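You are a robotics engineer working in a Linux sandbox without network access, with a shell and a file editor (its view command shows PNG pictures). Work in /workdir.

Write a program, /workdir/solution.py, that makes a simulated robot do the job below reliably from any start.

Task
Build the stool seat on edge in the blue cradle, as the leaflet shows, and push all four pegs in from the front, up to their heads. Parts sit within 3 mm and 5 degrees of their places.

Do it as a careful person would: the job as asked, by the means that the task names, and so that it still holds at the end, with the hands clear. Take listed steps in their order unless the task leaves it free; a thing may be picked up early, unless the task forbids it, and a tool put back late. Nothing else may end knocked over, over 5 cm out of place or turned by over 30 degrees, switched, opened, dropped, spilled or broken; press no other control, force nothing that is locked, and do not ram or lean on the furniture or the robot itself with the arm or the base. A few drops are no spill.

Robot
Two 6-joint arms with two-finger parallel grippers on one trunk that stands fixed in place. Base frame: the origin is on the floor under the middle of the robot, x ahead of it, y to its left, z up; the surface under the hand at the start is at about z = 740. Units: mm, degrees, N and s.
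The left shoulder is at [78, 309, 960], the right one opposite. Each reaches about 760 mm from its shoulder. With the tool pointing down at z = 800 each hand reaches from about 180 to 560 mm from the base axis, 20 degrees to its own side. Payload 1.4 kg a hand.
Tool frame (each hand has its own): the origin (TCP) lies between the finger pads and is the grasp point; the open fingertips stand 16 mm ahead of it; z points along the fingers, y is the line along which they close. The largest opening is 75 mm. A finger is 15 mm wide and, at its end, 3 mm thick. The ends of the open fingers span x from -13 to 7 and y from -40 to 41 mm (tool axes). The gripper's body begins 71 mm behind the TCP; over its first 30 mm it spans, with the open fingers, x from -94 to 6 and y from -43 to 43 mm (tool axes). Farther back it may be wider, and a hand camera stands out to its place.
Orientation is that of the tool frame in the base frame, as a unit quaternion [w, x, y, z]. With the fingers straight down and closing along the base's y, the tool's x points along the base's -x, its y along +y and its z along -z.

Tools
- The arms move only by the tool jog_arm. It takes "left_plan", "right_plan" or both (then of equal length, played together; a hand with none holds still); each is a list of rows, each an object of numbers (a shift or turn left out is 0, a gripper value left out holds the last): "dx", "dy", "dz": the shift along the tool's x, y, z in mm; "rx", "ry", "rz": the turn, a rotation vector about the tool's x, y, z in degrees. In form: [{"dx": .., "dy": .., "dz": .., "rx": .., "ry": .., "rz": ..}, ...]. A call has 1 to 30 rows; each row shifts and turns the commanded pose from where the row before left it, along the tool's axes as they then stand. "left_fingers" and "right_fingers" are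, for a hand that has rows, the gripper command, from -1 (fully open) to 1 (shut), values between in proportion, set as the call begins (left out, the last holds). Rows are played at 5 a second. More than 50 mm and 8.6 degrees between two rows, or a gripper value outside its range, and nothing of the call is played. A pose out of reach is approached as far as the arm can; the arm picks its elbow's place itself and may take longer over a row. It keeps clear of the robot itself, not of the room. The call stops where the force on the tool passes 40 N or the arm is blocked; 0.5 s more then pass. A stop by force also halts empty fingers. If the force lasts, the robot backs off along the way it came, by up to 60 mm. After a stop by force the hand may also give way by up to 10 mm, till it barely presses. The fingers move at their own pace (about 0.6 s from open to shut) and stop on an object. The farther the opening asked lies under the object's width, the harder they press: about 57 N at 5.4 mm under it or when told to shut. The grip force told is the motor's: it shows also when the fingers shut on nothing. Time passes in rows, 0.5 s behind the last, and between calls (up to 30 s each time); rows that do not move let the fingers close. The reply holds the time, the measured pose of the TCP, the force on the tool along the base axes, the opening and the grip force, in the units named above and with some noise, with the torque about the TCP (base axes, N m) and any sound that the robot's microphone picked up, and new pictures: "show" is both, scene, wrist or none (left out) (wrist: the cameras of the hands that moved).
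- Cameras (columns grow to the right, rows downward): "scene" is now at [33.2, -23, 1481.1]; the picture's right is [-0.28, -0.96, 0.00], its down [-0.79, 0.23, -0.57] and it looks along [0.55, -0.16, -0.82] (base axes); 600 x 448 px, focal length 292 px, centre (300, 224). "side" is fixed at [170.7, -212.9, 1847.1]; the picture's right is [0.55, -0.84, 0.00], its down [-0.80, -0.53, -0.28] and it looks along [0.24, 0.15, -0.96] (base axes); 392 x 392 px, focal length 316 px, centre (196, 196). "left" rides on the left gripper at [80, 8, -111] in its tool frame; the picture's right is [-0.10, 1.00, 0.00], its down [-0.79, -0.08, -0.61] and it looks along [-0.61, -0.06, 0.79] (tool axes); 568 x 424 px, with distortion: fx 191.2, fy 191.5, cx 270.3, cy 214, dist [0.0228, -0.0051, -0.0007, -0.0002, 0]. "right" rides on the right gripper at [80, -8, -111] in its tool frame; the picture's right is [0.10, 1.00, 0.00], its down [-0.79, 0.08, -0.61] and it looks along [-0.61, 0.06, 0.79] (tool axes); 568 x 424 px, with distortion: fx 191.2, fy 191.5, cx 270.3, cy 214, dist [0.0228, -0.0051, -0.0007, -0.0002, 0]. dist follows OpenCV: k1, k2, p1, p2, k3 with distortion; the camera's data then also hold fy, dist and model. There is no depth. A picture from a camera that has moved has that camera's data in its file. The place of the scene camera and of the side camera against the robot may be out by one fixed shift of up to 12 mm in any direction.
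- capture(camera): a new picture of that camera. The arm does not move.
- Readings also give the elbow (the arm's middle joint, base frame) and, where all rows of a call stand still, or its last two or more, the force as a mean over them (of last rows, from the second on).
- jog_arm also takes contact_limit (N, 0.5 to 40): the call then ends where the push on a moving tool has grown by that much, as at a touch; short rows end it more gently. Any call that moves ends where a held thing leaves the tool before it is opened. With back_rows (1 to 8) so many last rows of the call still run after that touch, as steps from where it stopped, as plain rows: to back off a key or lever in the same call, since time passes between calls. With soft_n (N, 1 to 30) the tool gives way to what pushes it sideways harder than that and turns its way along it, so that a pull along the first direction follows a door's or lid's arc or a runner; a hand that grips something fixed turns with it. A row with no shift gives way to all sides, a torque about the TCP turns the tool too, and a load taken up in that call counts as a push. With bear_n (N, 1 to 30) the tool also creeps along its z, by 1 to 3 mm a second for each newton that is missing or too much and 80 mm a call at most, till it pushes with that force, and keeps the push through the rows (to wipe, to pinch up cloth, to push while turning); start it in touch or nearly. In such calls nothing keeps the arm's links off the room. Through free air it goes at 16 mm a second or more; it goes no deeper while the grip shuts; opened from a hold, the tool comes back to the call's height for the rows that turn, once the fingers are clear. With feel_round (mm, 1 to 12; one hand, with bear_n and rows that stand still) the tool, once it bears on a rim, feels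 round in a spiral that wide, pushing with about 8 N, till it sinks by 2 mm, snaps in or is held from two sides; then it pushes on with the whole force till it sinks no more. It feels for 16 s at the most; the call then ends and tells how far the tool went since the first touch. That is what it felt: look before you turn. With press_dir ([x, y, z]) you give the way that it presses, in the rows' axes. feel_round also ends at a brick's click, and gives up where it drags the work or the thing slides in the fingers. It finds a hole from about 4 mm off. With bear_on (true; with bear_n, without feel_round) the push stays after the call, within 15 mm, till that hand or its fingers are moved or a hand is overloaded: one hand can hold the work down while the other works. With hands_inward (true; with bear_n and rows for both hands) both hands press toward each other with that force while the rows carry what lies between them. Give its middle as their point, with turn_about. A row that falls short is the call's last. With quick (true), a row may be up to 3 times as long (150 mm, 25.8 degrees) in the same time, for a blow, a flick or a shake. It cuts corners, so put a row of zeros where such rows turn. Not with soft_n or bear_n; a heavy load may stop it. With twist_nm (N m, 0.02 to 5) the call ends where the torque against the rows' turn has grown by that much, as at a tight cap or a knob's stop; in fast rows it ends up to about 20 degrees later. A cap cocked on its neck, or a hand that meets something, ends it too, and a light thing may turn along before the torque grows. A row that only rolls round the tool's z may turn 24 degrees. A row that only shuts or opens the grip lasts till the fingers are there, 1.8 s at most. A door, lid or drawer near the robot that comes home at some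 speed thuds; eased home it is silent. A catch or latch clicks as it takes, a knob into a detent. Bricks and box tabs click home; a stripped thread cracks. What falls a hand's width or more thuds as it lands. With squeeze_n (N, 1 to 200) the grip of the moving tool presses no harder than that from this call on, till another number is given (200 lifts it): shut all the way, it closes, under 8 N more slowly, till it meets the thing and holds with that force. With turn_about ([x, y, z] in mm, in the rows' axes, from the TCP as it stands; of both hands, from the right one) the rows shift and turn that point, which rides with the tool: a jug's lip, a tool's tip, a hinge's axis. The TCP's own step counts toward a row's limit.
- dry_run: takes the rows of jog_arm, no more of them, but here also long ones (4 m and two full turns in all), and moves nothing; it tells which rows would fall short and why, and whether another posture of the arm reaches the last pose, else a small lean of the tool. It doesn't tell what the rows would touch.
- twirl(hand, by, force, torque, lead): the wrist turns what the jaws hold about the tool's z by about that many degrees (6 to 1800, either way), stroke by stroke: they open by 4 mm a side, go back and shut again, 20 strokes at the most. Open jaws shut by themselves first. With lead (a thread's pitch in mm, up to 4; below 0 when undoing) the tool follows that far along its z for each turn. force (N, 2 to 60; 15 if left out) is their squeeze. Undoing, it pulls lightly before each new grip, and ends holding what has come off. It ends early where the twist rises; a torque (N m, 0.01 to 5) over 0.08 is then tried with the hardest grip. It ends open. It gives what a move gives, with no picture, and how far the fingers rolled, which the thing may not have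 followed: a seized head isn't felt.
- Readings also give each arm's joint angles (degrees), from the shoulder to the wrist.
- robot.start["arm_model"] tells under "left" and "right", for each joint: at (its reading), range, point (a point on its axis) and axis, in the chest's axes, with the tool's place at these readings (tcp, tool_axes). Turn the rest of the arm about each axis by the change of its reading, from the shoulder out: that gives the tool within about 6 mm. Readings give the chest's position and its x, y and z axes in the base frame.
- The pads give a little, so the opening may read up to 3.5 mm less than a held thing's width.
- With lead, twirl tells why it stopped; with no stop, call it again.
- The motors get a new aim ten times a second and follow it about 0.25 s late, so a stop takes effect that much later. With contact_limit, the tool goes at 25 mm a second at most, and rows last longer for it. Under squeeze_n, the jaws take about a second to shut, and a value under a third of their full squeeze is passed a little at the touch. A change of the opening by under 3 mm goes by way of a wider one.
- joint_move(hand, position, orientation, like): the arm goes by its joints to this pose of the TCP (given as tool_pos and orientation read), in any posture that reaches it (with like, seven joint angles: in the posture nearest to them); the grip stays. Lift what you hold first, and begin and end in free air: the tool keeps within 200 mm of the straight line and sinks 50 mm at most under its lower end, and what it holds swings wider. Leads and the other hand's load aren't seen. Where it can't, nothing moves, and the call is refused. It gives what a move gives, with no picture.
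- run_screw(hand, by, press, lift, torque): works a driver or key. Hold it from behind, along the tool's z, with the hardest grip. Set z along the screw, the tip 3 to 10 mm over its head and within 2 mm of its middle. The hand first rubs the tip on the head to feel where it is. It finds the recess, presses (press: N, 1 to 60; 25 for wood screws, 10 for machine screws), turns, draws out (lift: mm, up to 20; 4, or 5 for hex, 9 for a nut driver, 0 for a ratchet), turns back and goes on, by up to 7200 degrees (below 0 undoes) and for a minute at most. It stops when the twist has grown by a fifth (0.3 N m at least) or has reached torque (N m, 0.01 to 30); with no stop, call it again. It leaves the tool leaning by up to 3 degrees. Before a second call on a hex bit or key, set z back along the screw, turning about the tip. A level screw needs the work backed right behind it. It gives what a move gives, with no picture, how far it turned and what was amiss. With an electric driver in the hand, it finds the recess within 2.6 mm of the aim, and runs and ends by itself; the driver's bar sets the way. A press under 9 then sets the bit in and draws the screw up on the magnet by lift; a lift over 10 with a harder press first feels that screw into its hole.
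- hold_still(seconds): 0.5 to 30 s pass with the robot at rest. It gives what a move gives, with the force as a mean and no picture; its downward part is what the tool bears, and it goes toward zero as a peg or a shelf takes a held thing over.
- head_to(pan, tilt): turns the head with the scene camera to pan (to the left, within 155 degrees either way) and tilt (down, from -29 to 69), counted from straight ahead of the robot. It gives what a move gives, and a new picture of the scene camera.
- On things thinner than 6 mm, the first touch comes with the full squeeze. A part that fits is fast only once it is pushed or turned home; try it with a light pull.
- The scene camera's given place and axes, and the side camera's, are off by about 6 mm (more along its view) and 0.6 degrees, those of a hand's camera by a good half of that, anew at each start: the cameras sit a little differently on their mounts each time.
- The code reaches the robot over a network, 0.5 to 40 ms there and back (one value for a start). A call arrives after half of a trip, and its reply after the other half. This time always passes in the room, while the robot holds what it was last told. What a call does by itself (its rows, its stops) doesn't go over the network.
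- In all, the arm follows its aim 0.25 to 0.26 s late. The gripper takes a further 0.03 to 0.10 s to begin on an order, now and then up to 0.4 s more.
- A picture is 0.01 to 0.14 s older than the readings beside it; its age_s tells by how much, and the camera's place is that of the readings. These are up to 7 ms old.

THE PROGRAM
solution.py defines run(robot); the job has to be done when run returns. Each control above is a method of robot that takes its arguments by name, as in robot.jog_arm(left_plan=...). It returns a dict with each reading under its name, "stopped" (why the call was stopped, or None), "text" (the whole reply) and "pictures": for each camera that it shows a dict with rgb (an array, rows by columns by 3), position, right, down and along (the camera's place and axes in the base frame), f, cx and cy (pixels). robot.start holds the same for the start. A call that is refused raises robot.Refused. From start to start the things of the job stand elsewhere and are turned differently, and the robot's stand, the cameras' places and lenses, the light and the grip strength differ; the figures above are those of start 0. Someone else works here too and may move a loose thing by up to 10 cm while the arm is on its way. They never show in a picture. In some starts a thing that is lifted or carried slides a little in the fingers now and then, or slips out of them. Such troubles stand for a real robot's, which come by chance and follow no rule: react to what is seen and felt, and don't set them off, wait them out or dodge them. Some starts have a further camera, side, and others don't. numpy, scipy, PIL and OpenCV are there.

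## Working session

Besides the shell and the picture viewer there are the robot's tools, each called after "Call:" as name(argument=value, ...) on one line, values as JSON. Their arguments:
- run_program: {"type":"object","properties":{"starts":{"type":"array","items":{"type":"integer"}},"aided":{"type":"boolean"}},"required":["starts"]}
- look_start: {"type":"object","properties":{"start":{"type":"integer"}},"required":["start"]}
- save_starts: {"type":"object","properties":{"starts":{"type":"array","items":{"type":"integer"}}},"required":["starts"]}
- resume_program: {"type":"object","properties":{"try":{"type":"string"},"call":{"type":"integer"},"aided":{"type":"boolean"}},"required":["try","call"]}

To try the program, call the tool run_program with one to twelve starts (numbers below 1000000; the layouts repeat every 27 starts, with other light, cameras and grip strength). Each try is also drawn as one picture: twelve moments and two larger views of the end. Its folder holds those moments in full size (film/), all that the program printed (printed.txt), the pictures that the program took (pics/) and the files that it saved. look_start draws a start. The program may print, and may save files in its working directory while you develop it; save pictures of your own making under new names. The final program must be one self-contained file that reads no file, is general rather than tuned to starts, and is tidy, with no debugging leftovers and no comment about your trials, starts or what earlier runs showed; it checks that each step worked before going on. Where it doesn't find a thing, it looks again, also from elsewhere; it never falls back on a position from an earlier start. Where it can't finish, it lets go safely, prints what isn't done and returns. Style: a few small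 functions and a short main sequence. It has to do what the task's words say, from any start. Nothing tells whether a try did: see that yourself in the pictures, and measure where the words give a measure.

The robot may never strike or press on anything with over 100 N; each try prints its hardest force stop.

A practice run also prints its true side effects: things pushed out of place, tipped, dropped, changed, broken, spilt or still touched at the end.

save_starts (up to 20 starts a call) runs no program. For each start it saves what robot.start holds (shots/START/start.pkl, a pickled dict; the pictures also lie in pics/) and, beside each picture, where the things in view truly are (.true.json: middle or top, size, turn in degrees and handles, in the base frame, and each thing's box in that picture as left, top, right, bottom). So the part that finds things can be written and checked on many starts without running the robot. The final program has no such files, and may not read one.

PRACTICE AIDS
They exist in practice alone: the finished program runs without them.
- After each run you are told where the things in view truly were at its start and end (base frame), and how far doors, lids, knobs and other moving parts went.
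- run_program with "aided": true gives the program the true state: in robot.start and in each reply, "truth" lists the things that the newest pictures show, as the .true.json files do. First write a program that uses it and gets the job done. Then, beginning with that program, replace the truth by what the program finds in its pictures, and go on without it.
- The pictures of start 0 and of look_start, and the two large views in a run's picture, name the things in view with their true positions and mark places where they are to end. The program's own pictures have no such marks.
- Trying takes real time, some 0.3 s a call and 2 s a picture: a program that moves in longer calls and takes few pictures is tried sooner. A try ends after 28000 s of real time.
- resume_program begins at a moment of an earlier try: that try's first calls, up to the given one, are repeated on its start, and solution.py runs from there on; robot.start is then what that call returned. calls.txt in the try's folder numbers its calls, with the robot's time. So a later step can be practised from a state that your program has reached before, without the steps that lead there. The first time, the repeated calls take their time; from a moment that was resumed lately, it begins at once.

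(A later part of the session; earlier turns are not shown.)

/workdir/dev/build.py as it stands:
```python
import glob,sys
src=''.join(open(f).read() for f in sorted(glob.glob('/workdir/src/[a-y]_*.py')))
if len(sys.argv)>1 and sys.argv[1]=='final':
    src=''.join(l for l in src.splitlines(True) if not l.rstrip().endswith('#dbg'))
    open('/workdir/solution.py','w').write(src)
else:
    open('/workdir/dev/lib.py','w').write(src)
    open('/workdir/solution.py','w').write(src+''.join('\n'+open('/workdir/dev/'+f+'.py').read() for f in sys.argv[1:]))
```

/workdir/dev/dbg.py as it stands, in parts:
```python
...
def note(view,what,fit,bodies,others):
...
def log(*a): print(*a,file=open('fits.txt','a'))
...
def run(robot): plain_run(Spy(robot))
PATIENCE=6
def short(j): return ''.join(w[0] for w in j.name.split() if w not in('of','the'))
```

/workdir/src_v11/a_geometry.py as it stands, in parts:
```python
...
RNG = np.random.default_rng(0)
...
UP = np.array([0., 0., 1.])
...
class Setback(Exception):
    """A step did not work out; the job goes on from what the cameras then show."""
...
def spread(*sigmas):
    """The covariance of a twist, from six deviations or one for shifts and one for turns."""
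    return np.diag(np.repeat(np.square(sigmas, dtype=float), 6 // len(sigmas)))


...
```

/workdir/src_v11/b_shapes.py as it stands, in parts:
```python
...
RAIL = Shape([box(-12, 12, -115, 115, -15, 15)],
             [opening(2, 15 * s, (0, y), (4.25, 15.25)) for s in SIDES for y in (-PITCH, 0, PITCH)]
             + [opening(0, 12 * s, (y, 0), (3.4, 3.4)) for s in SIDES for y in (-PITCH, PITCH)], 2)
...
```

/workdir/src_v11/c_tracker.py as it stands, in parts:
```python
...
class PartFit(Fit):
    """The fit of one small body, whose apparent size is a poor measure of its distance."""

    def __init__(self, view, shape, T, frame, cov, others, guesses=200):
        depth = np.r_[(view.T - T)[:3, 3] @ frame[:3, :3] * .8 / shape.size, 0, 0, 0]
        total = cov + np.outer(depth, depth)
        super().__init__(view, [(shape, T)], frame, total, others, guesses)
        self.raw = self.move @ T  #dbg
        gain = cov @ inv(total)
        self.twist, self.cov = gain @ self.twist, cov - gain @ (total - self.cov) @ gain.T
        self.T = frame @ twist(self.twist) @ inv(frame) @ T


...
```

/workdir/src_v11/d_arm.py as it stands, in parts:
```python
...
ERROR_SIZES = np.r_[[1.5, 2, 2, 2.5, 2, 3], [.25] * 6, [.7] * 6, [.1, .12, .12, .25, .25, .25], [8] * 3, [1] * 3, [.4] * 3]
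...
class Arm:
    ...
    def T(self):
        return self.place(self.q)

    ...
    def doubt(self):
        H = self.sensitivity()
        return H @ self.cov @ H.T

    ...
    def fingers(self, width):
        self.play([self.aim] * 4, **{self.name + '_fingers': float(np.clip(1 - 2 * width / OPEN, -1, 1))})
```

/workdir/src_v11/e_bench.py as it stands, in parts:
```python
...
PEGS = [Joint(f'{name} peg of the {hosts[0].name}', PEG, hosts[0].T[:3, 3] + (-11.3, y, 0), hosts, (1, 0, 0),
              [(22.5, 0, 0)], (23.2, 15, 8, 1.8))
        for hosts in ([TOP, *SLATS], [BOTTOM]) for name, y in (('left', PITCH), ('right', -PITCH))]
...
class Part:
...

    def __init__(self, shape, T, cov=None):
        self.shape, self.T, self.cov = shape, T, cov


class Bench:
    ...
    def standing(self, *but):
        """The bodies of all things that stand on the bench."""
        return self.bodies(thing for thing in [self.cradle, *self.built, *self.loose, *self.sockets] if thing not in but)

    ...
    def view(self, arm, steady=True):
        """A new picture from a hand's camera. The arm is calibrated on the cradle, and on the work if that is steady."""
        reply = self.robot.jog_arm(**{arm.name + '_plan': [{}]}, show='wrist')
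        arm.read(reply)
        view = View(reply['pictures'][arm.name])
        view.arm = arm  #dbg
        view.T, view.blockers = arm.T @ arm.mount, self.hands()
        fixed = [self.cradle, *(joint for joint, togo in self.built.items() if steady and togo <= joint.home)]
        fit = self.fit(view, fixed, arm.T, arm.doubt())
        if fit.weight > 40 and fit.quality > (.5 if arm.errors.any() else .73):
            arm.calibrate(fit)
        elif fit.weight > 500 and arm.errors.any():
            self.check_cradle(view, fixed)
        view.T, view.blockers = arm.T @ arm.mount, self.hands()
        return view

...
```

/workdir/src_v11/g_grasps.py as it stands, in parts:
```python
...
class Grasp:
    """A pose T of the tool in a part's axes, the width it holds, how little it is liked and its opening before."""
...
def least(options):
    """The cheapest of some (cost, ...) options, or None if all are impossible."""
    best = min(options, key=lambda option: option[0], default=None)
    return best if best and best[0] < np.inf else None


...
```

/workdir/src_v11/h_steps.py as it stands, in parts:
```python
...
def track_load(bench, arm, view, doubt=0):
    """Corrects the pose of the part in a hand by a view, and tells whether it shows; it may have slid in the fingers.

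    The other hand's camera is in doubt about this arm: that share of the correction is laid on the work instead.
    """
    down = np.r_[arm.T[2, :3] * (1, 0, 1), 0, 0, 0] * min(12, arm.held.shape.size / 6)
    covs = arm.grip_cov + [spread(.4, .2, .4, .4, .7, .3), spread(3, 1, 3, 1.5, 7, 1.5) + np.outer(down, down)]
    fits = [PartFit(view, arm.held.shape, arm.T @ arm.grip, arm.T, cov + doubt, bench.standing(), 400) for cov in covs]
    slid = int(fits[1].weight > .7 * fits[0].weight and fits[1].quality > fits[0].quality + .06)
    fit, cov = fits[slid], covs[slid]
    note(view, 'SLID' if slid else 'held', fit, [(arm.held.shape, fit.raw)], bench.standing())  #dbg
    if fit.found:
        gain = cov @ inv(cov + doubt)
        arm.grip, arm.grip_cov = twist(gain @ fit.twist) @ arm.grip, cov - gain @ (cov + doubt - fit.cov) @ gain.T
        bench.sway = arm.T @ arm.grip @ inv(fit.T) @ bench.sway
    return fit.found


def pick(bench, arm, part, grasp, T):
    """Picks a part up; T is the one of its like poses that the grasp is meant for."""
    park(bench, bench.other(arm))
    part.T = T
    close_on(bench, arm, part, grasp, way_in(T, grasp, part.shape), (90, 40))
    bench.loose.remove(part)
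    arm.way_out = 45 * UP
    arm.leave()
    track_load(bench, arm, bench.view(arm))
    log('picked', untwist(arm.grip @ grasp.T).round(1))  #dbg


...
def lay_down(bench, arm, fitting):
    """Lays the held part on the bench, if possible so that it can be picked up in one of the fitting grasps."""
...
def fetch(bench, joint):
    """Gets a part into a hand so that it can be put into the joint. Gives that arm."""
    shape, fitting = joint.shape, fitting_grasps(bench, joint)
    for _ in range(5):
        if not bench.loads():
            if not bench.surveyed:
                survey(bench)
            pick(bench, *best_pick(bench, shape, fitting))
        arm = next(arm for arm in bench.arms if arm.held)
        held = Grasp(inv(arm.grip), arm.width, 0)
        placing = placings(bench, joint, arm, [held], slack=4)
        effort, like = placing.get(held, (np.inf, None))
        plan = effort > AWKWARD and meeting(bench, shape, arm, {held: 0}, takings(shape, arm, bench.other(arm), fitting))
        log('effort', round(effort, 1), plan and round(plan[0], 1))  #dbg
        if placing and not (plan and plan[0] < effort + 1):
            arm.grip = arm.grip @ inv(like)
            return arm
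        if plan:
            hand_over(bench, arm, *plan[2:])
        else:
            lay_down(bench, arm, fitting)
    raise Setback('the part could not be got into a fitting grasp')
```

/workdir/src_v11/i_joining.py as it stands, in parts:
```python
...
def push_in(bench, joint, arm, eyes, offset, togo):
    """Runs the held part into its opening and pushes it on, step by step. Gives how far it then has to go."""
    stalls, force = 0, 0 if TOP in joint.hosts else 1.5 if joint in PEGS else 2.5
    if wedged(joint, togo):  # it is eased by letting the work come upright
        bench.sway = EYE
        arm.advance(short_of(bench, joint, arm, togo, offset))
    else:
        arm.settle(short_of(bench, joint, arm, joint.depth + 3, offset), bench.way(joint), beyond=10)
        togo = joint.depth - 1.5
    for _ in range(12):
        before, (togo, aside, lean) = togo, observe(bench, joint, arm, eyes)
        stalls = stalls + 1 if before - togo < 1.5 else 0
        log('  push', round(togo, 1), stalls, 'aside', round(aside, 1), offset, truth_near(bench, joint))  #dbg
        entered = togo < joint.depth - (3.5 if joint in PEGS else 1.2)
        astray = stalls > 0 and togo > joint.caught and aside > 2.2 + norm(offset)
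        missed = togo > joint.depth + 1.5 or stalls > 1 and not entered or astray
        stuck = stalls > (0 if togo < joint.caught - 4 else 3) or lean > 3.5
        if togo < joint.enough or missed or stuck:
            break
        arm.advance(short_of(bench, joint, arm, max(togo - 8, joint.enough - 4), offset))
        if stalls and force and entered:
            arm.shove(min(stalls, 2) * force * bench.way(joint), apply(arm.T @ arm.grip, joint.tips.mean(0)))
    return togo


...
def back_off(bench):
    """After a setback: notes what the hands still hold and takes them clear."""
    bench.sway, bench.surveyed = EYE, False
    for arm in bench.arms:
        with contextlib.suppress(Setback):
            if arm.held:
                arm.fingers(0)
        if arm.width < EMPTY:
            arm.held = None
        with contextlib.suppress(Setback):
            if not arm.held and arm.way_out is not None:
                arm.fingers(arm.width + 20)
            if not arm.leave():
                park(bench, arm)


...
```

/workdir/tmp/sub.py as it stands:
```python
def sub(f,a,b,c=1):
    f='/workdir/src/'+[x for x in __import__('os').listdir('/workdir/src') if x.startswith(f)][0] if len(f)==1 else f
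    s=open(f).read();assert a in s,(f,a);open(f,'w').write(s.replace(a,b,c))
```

```bash
cd /workdir; for r in runs/056_* runs/06[12]_*; do awk -v r=$(basename $r) '/^## /{j=$0} /^  push/{ if ($5>4) print r, j, "|", $0}' $r/fits.txt; done | cut -c1-150
```

```text
056_start104 ## top rail None |   push 30.2 1 aside 4.4 [0. 0. 0.] slat[  5  76 144]1 rail[  3   4 268]1
056_start111 ## right peg of the bottom rail None |   push 24.4 1 aside 4.4 [0. 0. 0.] rail[  3 -11  49]0 peg[-32 -84  43]89
056_start111 ## right peg of the bottom rail None |   push 24.5 1 aside 5.8 [0. 0. 0.] rail[  3 -11  49]0 peg[-32 -85  43]88
056_start117 ## right peg of the top rail None |   push 26.3 2 aside 4.1 [0. 0. 0.] rail[  8  -5 239]0 peg[-12 -77 239]88
061_start106 ## right peg of the bottom rail None |   push 24.4 1 aside 6.3 [0. 0. 0.] rail[-8 -6 49]0 peg[-43 -80  42]88
061_start107 ## right peg of the top rail None |   push 3.7 0 aside 11.8 [0. 0. 0.] rail[ -7   3 239]0 peg[-28 -69 239]90
061_start110 ## left peg of the bottom rail None |   push 23.9 1 aside 5.8 [0. 0. 0.] rail[-5 -4 49]0 peg[-38  66  46]88
061_start114 ## bottom rail None |   push 7.9 0 aside 7.0 [0. 0. 0.] rail[-16 -14  57]0
061_start114 ## bottom rail None |   push 6.8 1 aside 5.7 [0. 0. 0.] rail[-15 -14  56]0
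061_start192 ## bottom rail None |   push 0.1 0 aside 4.4 [0. 0. 0.] rail[-4  3 49]1
062_start123 ## top rail None |   push 31.5 1 aside 5.9 [0. 0. 0.] slat[ -9  78 144]1 rail[-11   5 270]2
062_start123 ## top rail None |   push 21.0 0 aside 4.9 [1.6 0.  0. ] slat[ -8  78 144]1 rail[ -8   5 260]0
062_start141 ## top rail None |   push 30.6 1 aside 5.8 [0. 0. 0.] slat[-13  85 144]0 rail[-14 -12 269]0
062_start141 ## top rail None |   push 31.9 1 aside 7.0 [1.6 0.  0. ] slat[-14  85 144]0 rail[-14 -14 270]1
062_start141 ## top rail None |   push 29.9 2 aside 8.0 [1.6 0.  0. ] slat[-12  85 144]1 rail[ -4 -19 268]0
062_start141 ## top rail None |   push 28.9 2 aside 5.7 [ 0.  -1.6  0. ] slat[-12  84 144]1 rail[-11 -22 268]0
062_start141 ## top rail None |   push 30.5 1 aside 4.6 [0. 0. 0.] slat[-13  85 144]1 rail[-13 -23 269]2
062_start141 ## top rail None |   push 29.8 1 aside 5.0 [0. 0. 0.] slat[-13  85 144]0
062_start141 ## top rail None |   push 28.9 2 aside 4.3 [1.6 0.  0. ] slat[-12  85 144]1 rail[ -6 -33 268]3
062_start141 ## top rail None |   push 29.2 2 aside 4.4 [-1.6  0.   0. ] slat[-12  85 144]1
062_start141 ## top rail None |   push 0.8 0 aside 12.7 [0.  1.6 0. ] slat[-13  85 144]0
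062_start145 ## right slat None |   push 29.7 1 aside 4.6 [0. 0. 0.] slat[ -7 -60 173]2 rail[-9 11 49]0
062_start145 ## top rail None |   push 32.1 1 aside 8.2 [0. 0. 0.] slat[ -9  82 144]1 rail[ -2  13 269]1
062_start145 ## right peg of the bottom rail None |   push 22.7 1 aside 4.2 [0.  0.  0.7] rail[-8 11 49]0 peg[-43 -60  45]88
062_start219 ## bottom rail None |   push 3.9 0 aside 5.1 [1.6 0.  0. ] rail[-23  -1  52]1
062_start219 ## bottom rail None |   push 2.0 0 aside 5.0 [1.6 0.  0. ] rail[-23  -1  50]1
062_start246 ## right slat None |   push 29.9 1 aside 7.6 [0. 0. 0.] slat[-17 -77 173]2 rail[-14   1  49]0
062_start246 ## right slat None |   push 30.2 1 aside 5.0 [0. 0. 0.] slat[-18 -76 173]1 rail[-14   1  49]0
062_start246 ## right slat None |   push 30.8 1 aside 6.6 [1.6 0.  0. ] slat[-15 -74 173]2 rail[-14   1  49]0
062_start246 ## right slat None |   push 27.4 1 aside 5.4 [-1.6  0.   0. ] slat[-18 -74 173]1 rail[-14   1  49]0
062_start246 ## right slat None |   push 29.5 2 aside 6.0 [-1.6  0.   0. ] slat[-16 -75 173]2 rail[-14   1  49]0
062_start246 ## right slat None |   push 23.9 1 aside 4.2 [0.  1.6 0. ] slat[-17 -74 173]1 rail[-14   1  49]0
062_start246 ## right slat None |   push 29.4 3 aside 7.5 [0.  1.6 0. ] slat[-16 -76 173]2 rail[-14   1  49]0
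062_start246 ## right slat None |   push 0.8 0 aside 5.7 [ 0.  -1.6  0. ] slat[-15 -70 144]1 rail[-14   1  49]0
```

```bash
cd /workdir; PYTHONPATH=tmp python3 - <<'E'
from sub import sub
sub('c',"def __init__(self, view, shape, T, frame, cov, others, guesses=200):","def __init__(self, view, shape, T, frame, cov, others, guesses=200, start=0):")
sub('c',"super().__init__(view, [(shape, T)], frame, total, others, guesses)","super().__init__(view, [(shape, T)], frame, total, others, guesses, start)")
sub('e',"""        fit = self.fit(view, fixed, arm.T, arm.doubt())
""","""        fit = self.fit(view, fixed, arm.T, arm.doubt())
        if fit.weight > 400 and fit.quality < .6 and arm.errors.any():  # the arm may be further out than was thought
            cov, arm.cov = arm.cov, arm.cov + .15 * np.diag(ERROR_SIZES ** 2)
            wider = self.fit(view, fixed, arm.T, arm.doubt())
            fit, arm.cov = (wider, arm.cov) if wider.quality > max(.55, fit.quality + .07) else (fit, cov)
            if fit is wider: log('WIDER')  #dbg
""")
sub('e',"""    def __init__(self, shape, T, cov=None):
        self.shape, self.T, self.cov = shape, T, cov
""","""    mishaps = 0  # setbacks since it was picked up

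    def __init__(self, shape, T, cov=None):
        self.shape, self.T, self.cov = shape, T, cov
""")
sub('h',"""    down = np.r_[arm.T[2, :3] * (1, 0, 1), 0, 0, 0] * min(12, arm.held.shape.size / 6)
    covs = arm.grip_cov + [spread(.4, .2, .4, .4, .7, .3), spread(3, 1, 3, 1.5, 7, 1.5) + np.outer(down, down)]
    fits = [PartFit(view, arm.held.shape, arm.T @ arm.grip, arm.T, cov + doubt, bench.standing(), 400) for cov in covs]
    slid = int(fits[1].weight > .7 * fits[0].weight and fits[1].quality > fits[0].quality + .06)
    fit, cov = fits[slid], covs[slid]
    note(view, 'SLID' if slid else 'held', fit, [(arm.held.shape, fit.raw)], bench.standing())  #dbg
    if fit.found:
""","""    def attempt(play, start=0):
        cov = arm.grip_cov + play
        return PartFit(view, shape, arm.T @ arm.grip, arm.T, cov + doubt, bench.standing(), 400, start), cov

    def bettered(fit, cov, quality, attempts):
        rivals = [(-rival.quality, rival, wide) for rival, wide in attempts if rival.weight > .7 * fit.weight]
        return least([(-quality, fit, cov), *rivals])[1:]

    shape = arm.held.shape
    down = np.r_[arm.T[2, :3] * (1, 0, 1), 0, 0, 0] * min(12, shape.size / 6)
    fit, cov = attempt(spread(.4, .2, .4, .4, .7, .3))
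    first = fit  #dbg
    fit, cov = bettered(fit, cov, fit.quality + .06, [attempt(spread(3, 1, 3, 1.5, 7, 1.5) + np.outer(down, down))])
    second = fit  #dbg
    if fit.weight > 50 and fit.quality < (.72 if shape is RAIL else .5):  # it may have slid far
        far = spread(8, 1, 8, 1.5, 9, 1.5) + np.outer(down, down)
        fit, cov = bettered(fit, cov, max(.72, fit.quality + .09), [attempt(far, start) for start in RNG.normal(size=(16, 6))])
    note(view, 'held' if fit is first else 'SLID' if fit is second else 'FAR', fit, [(shape, fit.raw)], bench.standing())  #dbg
    if fit.found:
""")
sub('h',"""        held = Grasp(inv(arm.grip), arm.width, 0)
""","""        if arm.held.mishaps > 2:  # a fresh grip may do better
            lay_down(bench, arm, fitting)
            continue
        held = Grasp(inv(arm.grip), arm.width, 0)
""")
sub('h',"""    bench.loose.remove(part)
    arm.way_out = 45 * UP
""","""    bench.loose.remove(part)
    part.mishaps, arm.way_out = 0, 45 * UP
""")
sub('i',"""            if arm.held:
                arm.fingers(0)
""","""            if arm.held:
                arm.held.mishaps += 1
                arm.fingers(0)
""")
sub('i',"""        stalls = stalls + 1 if before""","""        if togo < joint.caught and aside > 8 and joint not in PEGS:
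            raise Setback('the part has gone beside its joint')
        stalls = stalls + 1 if before""")
E
python3 dev/build.py dbg xr; grep "^  call 24 \|^  call 38 " runs/062_start129/fits.txt; grep "^  call 150 " runs/062_start141/fits.txt; cat tmp/resume; ls runs/062_start141/snap*
```

```text
  call 24 jog_arm t=90.7  [] w=75.1,75.2 
  call 38 jog_arm t=150.1  [] w=75.1,22.9 
  call 150 jog_arm t=386.7  [] w=64.4,74.7 
{'056_start138/snap_358.pkl':995.2,'056_start111/snap_391.pkl':1004.3,'056_start100/snap_413.pkl':991.0}
runs/062_start141/snap_106.pkl
runs/062_start141/snap_150.pkl
runs/062_start141/snap_22.pkl
runs/062_start141/snap_222.pkl
runs/062_start141/snap_275.pkl
runs/062_start141/snap_321.pkl
runs/062_start141/snap_350.pkl
runs/062_start141/snap_369.pkl
runs/062_start141/snap_382.pkl
runs/062_start141/snap_48.pkl
runs/062_start141/snap_77.pkl
```

```bash
cd /workdir; PYTHONPATH=tmp python3 - <<'E'
from sub import sub
sub('h',"    part.mishaps, arm.way_out = 0, 45 * UP\n","    arm.way_out = 45 * UP\n")
sub('h',"""  # a fresh grip may do better
""","""  # a fresh grip may do better
            arm.held.mishaps = 0
""")
sub('e',"# setbacks since it was picked up","# setbacks while it was in a hand")
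E
echo "{'062_start129/snap_24.pkl':90.7,'062_start141/snap_150.pkl':386.7}" > tmp/resume; python3 dev/build.py dbg xr
```

```text
(no output)
```

Call:
resume_program(try="062_start129", call=24, aided=true)

```text
start 129: the program ran to its end; ended at 1029 s after 389 calls; force stops 0; side effects: none; picture: runs/063_start129/film.png
truly, at the start (base frame, mm): seat slat middle [388.0, 399.0, 859.0], turned -81.0 degrees; seat slat middle [468.0, 411.0, 859.0], turned -81.0 degrees; seat slat middle [547.0, 423.0, 859.0], turned -81.0 degrees; mortised rail middle [521.0, -254.0, 764.0], turned -16.0 degrees; square peg middle [435.0, 295.0, 756.0], turned -81.0 degrees; square peg middle [492.0, -173.0, 756.0], turned -106.0 degrees; mortised rail middle [451.0, -302.0, 764.0], turned -21.0 degrees; square peg middle [534.0, 310.0, 756.0], turned -81.0 degrees; square peg middle [588.0, -200.0, 756.0], turned -106.0 degrees; parts board middle [474.0, 367.0, 759.0], turned -81.0 degrees; seat cradle middle [507.0, 80.0, 770.0], turned -90.0 degrees; parts board middle [522.0, -249.0, 744.0], turned -106.0 degrees
truly, at the end (base frame, mm): seat slat middle [508.0, 152.0, 884.0], turned -90.0 degrees; seat slat middle [508.0, 80.0, 884.0], turned -90.0 degrees; seat slat middle [508.0, 8.0, 884.0], turned -90.0 degrees; mortised rail middle [508.0, 80.0, 789.0], turned 90.0 degrees; square peg middle [496.0, 9.0, 789.0], turned -90.0 degrees; square peg middle [496.0, 152.0, 789.0], turned -90.0 degrees; mortised rail middle [508.0, 80.0, 979.0], turned 90.0 degrees; square peg middle [496.0, 153.0, 979.0], turned -90.0 degrees; square peg middle [496.0, 8.0, 979.0], turned -90.0 degrees; parts board middle [474.0, 367.0, 759.0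], turned -81.0 degrees; parts board middle [522.0, -248.0, 744.0], turned -106.0 degrees
br 0.4; ls 0.7; ms -0.1; rs -0.5; tr 0.5; lptr 10.0; lptr 0.9; rptr 6.8; rptr 0.4; lpbr 3.8; lpbr 0.5; rpbr 5.6; rpbr 0.2; review 0.2 1.0 1.2 0.7; The seat is built and all four pegs are home.
```

Call:
resume_program(try="062_start141", call=150, aided=true)

```text
start 141: the program ran to its end; ended at 1102 s after 264 calls; force stops 0; side effects: none; picture: runs/064_start141/film.png
truly, at the start (base frame, mm): seat slat middle [408.0, 326.0, 859.0], turned -82.0 degrees; seat slat middle [487.0, 337.0, 859.0], turned -82.0 degrees; seat slat middle [566.0, 348.0, 859.0], turned -82.0 degrees; mortised rail middle [507.0, -307.0, 764.0], turned 10.0 degrees; square peg middle [453.0, 221.0, 756.0], turned -82.0 degrees; square peg middle [447.0, -247.0, 756.0], turned -80.0 degrees; mortised rail middle [463.0, -438.0, 762.0], turned -25.0 degrees; square peg middle [552.0, 235.0, 756.0], turned -82.0 degrees; square peg middle [546.0, -230.0, 756.0], turned -80.0 degrees; parts board middle [507.0, -302.0, 744.0], turned -80.0 degrees; parts board middle [493.0, 292.0, 759.0], turned -82.0 degrees
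truly, at the end (base frame, mm): seat slat middle [508.0, 53.0, 884.0], turned -90.0 degrees; seat slat middle [508.0, -19.0, 884.0], turned -90.0 degrees; seat slat middle [508.0, -91.0, 884.0], turned -90.0 degrees; mortised rail middle [508.0, -19.0, 979.0], turned 90.0 degrees; square peg middle [496.0, -91.0, 789.0], turned -90.0 degrees; square peg middle [496.0, -92.0, 979.0], turned -90.0 degrees; mortised rail middle [508.0, -20.0, 789.0], turned 90.0 degrees; square peg middle [496.0, 52.0, 789.0], turned -90.0 degrees; square peg middle [496.0, 53.0, 979.0], turned -91.0 degrees; parts board middle [492.0, 292.0, 759.0], turned -82.0 degrees; parts board middle [507.0, -302.0, 744.0], turned -80.0 degrees
top rail: the part did not go in
tr -0.4; survey 3 p0.48 p0.53 p0.61 p0.67
lptr 7.3; lptr -0.6; rptr 3.6; rptr 1.2; lpbr 5.5; lpbr 0.7; rpbr 6.9; rpbr 0.4; review 0.5 0.2 -0.3 -0.1; The seat is built and all four pegs are home.
```

```bash
cd /workdir; cp -r src src_v12; grep -E "^[0-9]+ (FAR|SLID)|WIDER" runs/063_start129/fits.txt | head; echo; awk '/^## left peg of the top/{exit} {print}' runs/064_start141/fits.txt | grep -vE "^  call|^     [lr] e=|^  File|^    [a-z(\^~]" | cut -c1-150 | head -150
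```

```text
4 FAR q0.76 w156 [15.6 -0.1  9.5  0.1 -0.7  0.6]
30 SLID q0.71 w85 [ 0.5  0.4  2.9  2.2 -0.1  1.1]
39 SLID q0.68 w88 [ 1.2  0.2 -1.   2.1 -1.3  1.4]
WIDER
69 SLID q0.77 w74 [-2.2  0.7  4.1 -0.4 -0.3  0.2]
WIDER
107 SLID q0.73 w33 [-4.8  0.5  6.  -0.4  0.5 -0.3]
129 SLID q0.84 w20 [-2.  -0.4  4.4  0.  -0.7  0.1]
WIDER

## top rail None
SNAP call 0
pick 3.5 right [ 518.84 -323.15  765.3 ] [  -0.    -20.      5.   -116.4   116.4    20.53]
1 fixed q0.59 w888 [ 1.1 -1.8  2.9 -0.3  0.3 -0.3]
1 fixed q0.59 w886 [ 0.8 -1.8  3.4 -0.4  0.3 -0.4]
1 part q0.85 w184 [-1.1  4.3 -0.8 -0.8  0.2  0. ]
sight True 0.77 [ 517.74 -318.9   764.48] [0.86 0.23 1.18 0.31 0.28 0.07]
2 fixed q0.57 w760 [ 2.3 -0.5  1.5 -0.3  0.2  0.2]
2 fixed q0.58 w758 [ 2.2 -0.5  3.1 -0.6  0.   0.2]
2 part q0.90 w226 [-0.2 -1.5  0.3  0.1 -0.4 -0.2]
sight True 0.71 [ 517.59 -320.38  764.78] [0.73 0.21 0.74 0.49 0.14 0.04]
3 fixed q0.61 w585 [ 2.1  1.1  1.  -0.4  0.2 -0.4]
3 part q0.76 w233 [-0.3 -0.6  0.9 -0.   0.1 -0.2]
sight True 0.49 [ 517.33 -320.93  765.67] [0.71 0.2  0.5  0.19 0.07 0.05]
miss [-2.9 -3.6 -0.1  0.3 -0.1  0.4]
4 fixed q0.57 w609 [ 0.5  0.3  0.2 -0.1  0.   0.1]
4 fixed q0.59 w607 [ 1.9  1.1 -1.2  0.6 -0.8  0.6]
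4 part q0.79 w260 [-0.7 -0.1 -0.4 -0.1 -0.2 -0.1]
sight True 0.55 [ 516.61 -321.05  765.3 ] [0.71 0.18 0.47 0.22 0.08 0.04]
miss [ 0.1 -0.7 -0.2  0.   0.2  0. ]
5 fixed q0.58 w762 [ 0.2 -0.5 -0.1 -0.1 -0.1  0. ]
5 fixed q0.59 w767 [ 1.2  0.3 -1.   0.4 -0.7  0.2]
5 held q0.79 w258 [-0.2 -0.1  0.4  0.4  0.2 -0.1]
picked [-0.8 -0.1 -0.3  0.4  0.1 -0.1]
effort inf 3.6
6 fixed q0.56 w987 [-7.  -2.2 -1.7  0.4 -0.9 -0.5]
6 fixed q0.63 w973 [-14.2  -3.9   0.1   0.    0.2   0.1]
6 held q0.82 w260 [-0.1  0.1 -0.1 -0.2 -0.8  0.1]
7 fixed q0.63 w432 [2.4 3.5 0.4 0.8 0.5 0.4]
7 part q0.83 w55 [-3.2 -5.4  1.5  0.9 -1.1 -0. ]
sight True 0.08 [352.69 -63.29 979.68] [3.72 2.11 2.37 1.14 0.61 1.97]
8 fixed q0.63 w303 [-1.2 -0.3  0.6  0.  -0.2  0.2]
8 part q0.92 w70 [ 0.5  0.3  0.9 -0.2 -0.3  0.3]
sight True 0.09 [353.17 -63.01 980.6 ] [2.51 1.36 1.84 0.87 0.43 1.32]
miss [ 1.2  1.6 -0.1  0.2  0.2  0.2]
9 fixed q0.59 w334 [ 0.1 -0.2 -0.  -0.1 -0.1  0. ]
9 held q0.88 w70 [ 0.5 -0.1  0.4 -0.5  0.3  0.4]
taken [-2.  -0.1 -0.9 -0.5  0.2  0.4]
effort 0 False
10 fixed q0.65 w588 [-4.8  4.1 -0.8 -0.2 -0.3  0.4]
10 near q0.71 w573 [-2.1  0.7  1.8  0.6  0.9  0.4]
10 held q0.77 w138 [-0.4 -2.1 -4.2  0.1 -0.6  0.1]
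     r [ 0.9  1.8 52.8 -0.5 -3.1  0.4] [53.7  2.3] sway [1.7 0.1 0.2 1.1]
11 fixed q0.66 w573 [-0.3  0.2  0.3  0.2  0.1  0.1]
11 near q0.71 w562 [-1.6  0.7  1.4  0.5  0.7  0.3]
11 held q0.77 w183 [ 0.8 -3.4 -3.1  0.2 -0.1  0.3]
     r [-0.6 -0.6 30.3  0.6  0.7 -0.3] [31.2  1.3] sway [1.3 0.1 0.2 0.8]
12 fixed q0.58 w573 [-0.1  0.1  0.1  0.   0.  -0. ]
12 fixed q0.65 w542 [-2.9  0.6  3.4  1.   0.9  0.6]
WIDER
12 near q0.66 w543 [-0.8  0.   0.6  0.1  0.3  0.1]
12 held q0.81 w152 [ 0.6 -6.5 -3.5 -1.  -0.1  0.7]
     r [-1.2  0.6 30.  -0.8 -1.3  0.6] [31.3  1.7] sway [ 0.6 -0.1  0.1  0.3]
  push 31.3 1 aside 1.7 [0. 0. 0.] slat[-12  85 144]1 rail[-13  13 269]1
13 fixed q0.64 w562 [ 0.3  0.  -0.6 -0.1 -0.1 -0.1]
13 near q0.71 w568 [ 0.5 -0.  -1.2 -0.2 -0.1 -0.1]
13 held q0.75 w198 [ 1.  -6.9 -2.6 -0.6  0.   0.4]
     r [ 1.1 -0.  31.9  0.4  1.  -0.2] [32.5  1.2] sway [-1.2  0.1 -0.1 -0.1]
14 fixed q0.68 w555 [-0.  -0.  -0.  -0.   0.1  0. ]
14 near q0.70 w554 [-0.   0.1 -0.1  0.   0.1  0. ]
14 held q0.80 w161 [ 0.5 -6.  -2.8 -0.4  0.1  0.5]
     r [-0.2 -0.1 30.2 -0.8 -0.8  0.3] [31.3  0.5] sway [-0.1  0.1 -0.1  0.1]
  push 31.3 1 aside 0.5 [0. 0. 0.] slat[-13  85 144]1 rail[-13  13 269]1
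15 fixed q0.64 w565 [ 0.1 -0.  -0.1 -0.   0.  -0. ]
15 near q0.68 w569 [ 0.5 -0.1 -0.8 -0.2 -0.  -0.1]
15 held q0.74 w175 [ 0.7 -6.2 -2.3 -0.1  0.1  0.5]
     r [ 0.8 -1.1 35.4 -0.1  0.2 -0.5] [35.5  1.5] sway [-0.8  0.  -0.2 -0.1]
16 fixed q0.67 w555 [-0.1  0.   0.   0.   0.   0. ]
16 near q0.69 w553 [-0.5 -0.1  0.3  0.1  0.1  0.1]
16 held q0.80 w151 [ 0.1 -5.7 -2.2 -0.4 -0.1  0.2]
     r [ 0.9 -0.6 30.2 -0.9 -0.8  0.6] [31.6  2. ] sway [ 0.4 -0.2  0.1  0.2]
  push 31.6 1 aside 2.0 [1.6 0.  0. ] slat[-12  85 144]1 rail[-12  13 270]1
17 fixed q0.63 w564 [-0.  -0.  -0.1 -0.   0.  -0. ]
17 near q0.69 w571 [ 0.6 -0.1 -1.1 -0.1 -0.2 -0.1]
17 held q0.75 w178 [ 0.2 -6.  -1.8 -0.1  0.   0.4]
     r [ 0.8 -0.5 34.9  0.3  0.5 -0.1] [35.3  0.9] sway [-1.1 -0.1  0.1 -0.3]
18 fixed q0.61 w556 [-0.  0.  0.  0.  0.  0.]
18 near q0.69 w557 [-0.3 -0.2  0.1  0.1  0.1  0. ]
18 held q0.79 w153 [-0.1 -5.3 -1.8  0.  -0.  -0. ]
     r [-1.3  0.4 30.1 -0.8 -1.1  0.2] [31.4  1.3] sway [ 0.2 -0.3  0.   0.1]
  push 31.4 1 aside 1.3 [-1.6  0.   0. ] slat[-13  85 144]0 rail[-14  14 270]1
19 fixed q0.67 w564 [-0. -0. -0. -0.  0. -0.]
19 near q0.72 w570 [ 0.4 -0.3 -0.8 -0.1 -0.2 -0.1]
19 held q0.73 w175 [ 0.2 -5.3 -1.3 -0.   0.1  0.3]
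     r [ 0.7 -1.1 33.7 -0.1  0.3 -0.1] [33.9  1.1] sway [-0.8 -0.2 -0.  -0.2]
20 fixed q0.57 w554 [ 0.  0.  0.  0. -0. -0.]
20 fixed q0.67 w544 [-2.1 -0.4  1.5  0.3  0.5  0.4]
WIDER
20 near q0.67 w545 [-0.5  0.   0.3  0.1  0.2  0.1]
20 held q0.78 w159 [ 0.6 -7.1 -1.9 -0.3 -0.2  0.5]
     r [-2.4  2.1 29.5 -1.  -1.6  0.4] [31.   2.6] sway [0.4 0.  0.  0.2]
  push 31.0 1 aside 2.6 [0.  1.6 0. ] slat[-13  85 144]1 rail[-13  15 269]1
21 fixed q0.64 w562 [ 0.3 -0.  -0.4 -0.1 -0.1 -0.1]
21 near q0.70 w567 [ 1.   0.1 -1.2 -0.2 -0.2 -0.2]
21 held q0.72 w196 [ 0.7 -8.  -1.2 -0.5 -0.1  0.3]
     r [ 1.8 -0.  38.2  0.   0.4  0.1] [38.2  1.9] sway [-1.3  0.2 -0.2 -0.3]
22 fixed q0.68 w559 [ 0.2 -0.  -0.1 -0.  -0.  -0. ]
22 near q0.69 w558 [ 0.5  0.1 -0.1 -0.  -0.1 -0.1]
22 held q0.78 w161 [ 0.2 -6.6 -1.2 -0.2 -0.1  0. ]
     r [-0.7 -3.5 30.  -1.  -1.1  0.1] [31.4  3.7] sway [-0.3  0.2 -0.2 -0.1]
  push 31.4 1 aside 3.7 [ 0.  -1.6  0. ] slat[-13  85 144]1 rail[-13  10 269]1
!! Traceback (most recent call last):
<run_path>.Setback: the part did not go in

## top rail None
SNAP call 58
effort 0.5 False
23 fixed q0.62 w331 [ 4.  -1.1 -3.4  0.2  0.5 -0.1]
23 near q0.63 w332 [ 0.1  0.1 -0.3  0.1 -0.1  0. ]
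23 held q0.86 w340 [ 0.1 -5.8 -1.6  0.5 -0.  -0.6]
     r [-11.7   4.5  45.4   0.9   3.    0.4] [46.9 13.1] sway [-0.2  0.  -0.  -0.1]
24 fixed q0.60 w333 [-0.1 -0.1 -0.2 -0.  -0.   0. ]
24 near q0.64 w336 [ 0.1 -0.2 -0.7 -0.1 -0.2  0. ]
24 held q0.81 w213 [ 1.1 -5.5 -0.2  0.9 -0.  -0.8]
     r [ 3.3 -0.1 30.8  0.4  0.6 -0.1] [31.4  3.3] sway [-0.4  0.   0.2 -0.2]
25 fixed q0.56 w337 [-0.1 -0.  -0.  -0.  -0.   0. ]
25 near q0.62 w340 [-0.   0.  -0.6 -0.1 -0.1 -0. ]
25 held q0.79 w221 [-0.  -5.6 -0.7 -0.  -0.1 -0.7]
     r [ 0.7 -0.3 34.6  0.1 -0.6  0.7] [34.8  1.9] sway [-0.4  0.2  0.2 -0.1]
26 fixed q0.52 w289 [ 0.   0.1  0.   0.  -0.   0. ]
26 near q0.63 w287 [ 0.1  0.7 -0.4  0.  -0.2 -0.1]
26 held q0.82 w221 [-0.4 -4.  -1.   0.7  0.  -0.4]
     r [ 0.5  0.4 19.2  0.3  0.2 -0.4] [19.6  1.1] sway [-0.2  0.6  0.2 -0.1]
  push 19.6 0 aside 1.1 [0. 0. 0.] slat[-13  85 144]0 rail[-13  14 258]1
27 fixed q0.50 w227 [ 0.1  0.1 -0.   0.  -0.  -0. ]
27 near q0.64 w225 [-0.2  0.9  1.1 -0.1  0.2 -0.1]
27 held q0.78 w216 [-0.1 -3.4 -0.8  0.7  0.  -0. ]
     r [-0.2  0.5  9.6  0.2 -0.5 -0.5] [9.9 0.8] sway [0.9 0.8 0.  0.2]
  push 9.9 0 aside 0.8 [0. 0. 0.] slat[-13  85 144]0 rail[-12  14 249]1
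28 fixed q0.49 w192 [-0.1  0.   0.1  0.   0.   0. ]
28 near q0.70 w194 [-0.3  0.8 -0.1 -0.  -0.  -0.1]
28 gauge q0.76 w206 [ -0.1   0.  -10.4  -0.1  -0.3   0.8]
  gauge right -0.4 sd 0.09 [-0.1  0.  -0.5 -0.1 -0.3  0.8] slat[-14  85 144]0 rail[-14  14 239]0
```

```bash
cd /workdir; sed -i 's/^PATIENCE=6/PATIENCE=10/' dev/dbg.py; python3 dev/build.py dbg; tail -3 solution.py
```

```text
def run(robot): plain_run(Spy(robot))
PATIENCE=10
def short(j): return ''.join(w[0] for w in j.name.split() if w not in('of','the'))
```

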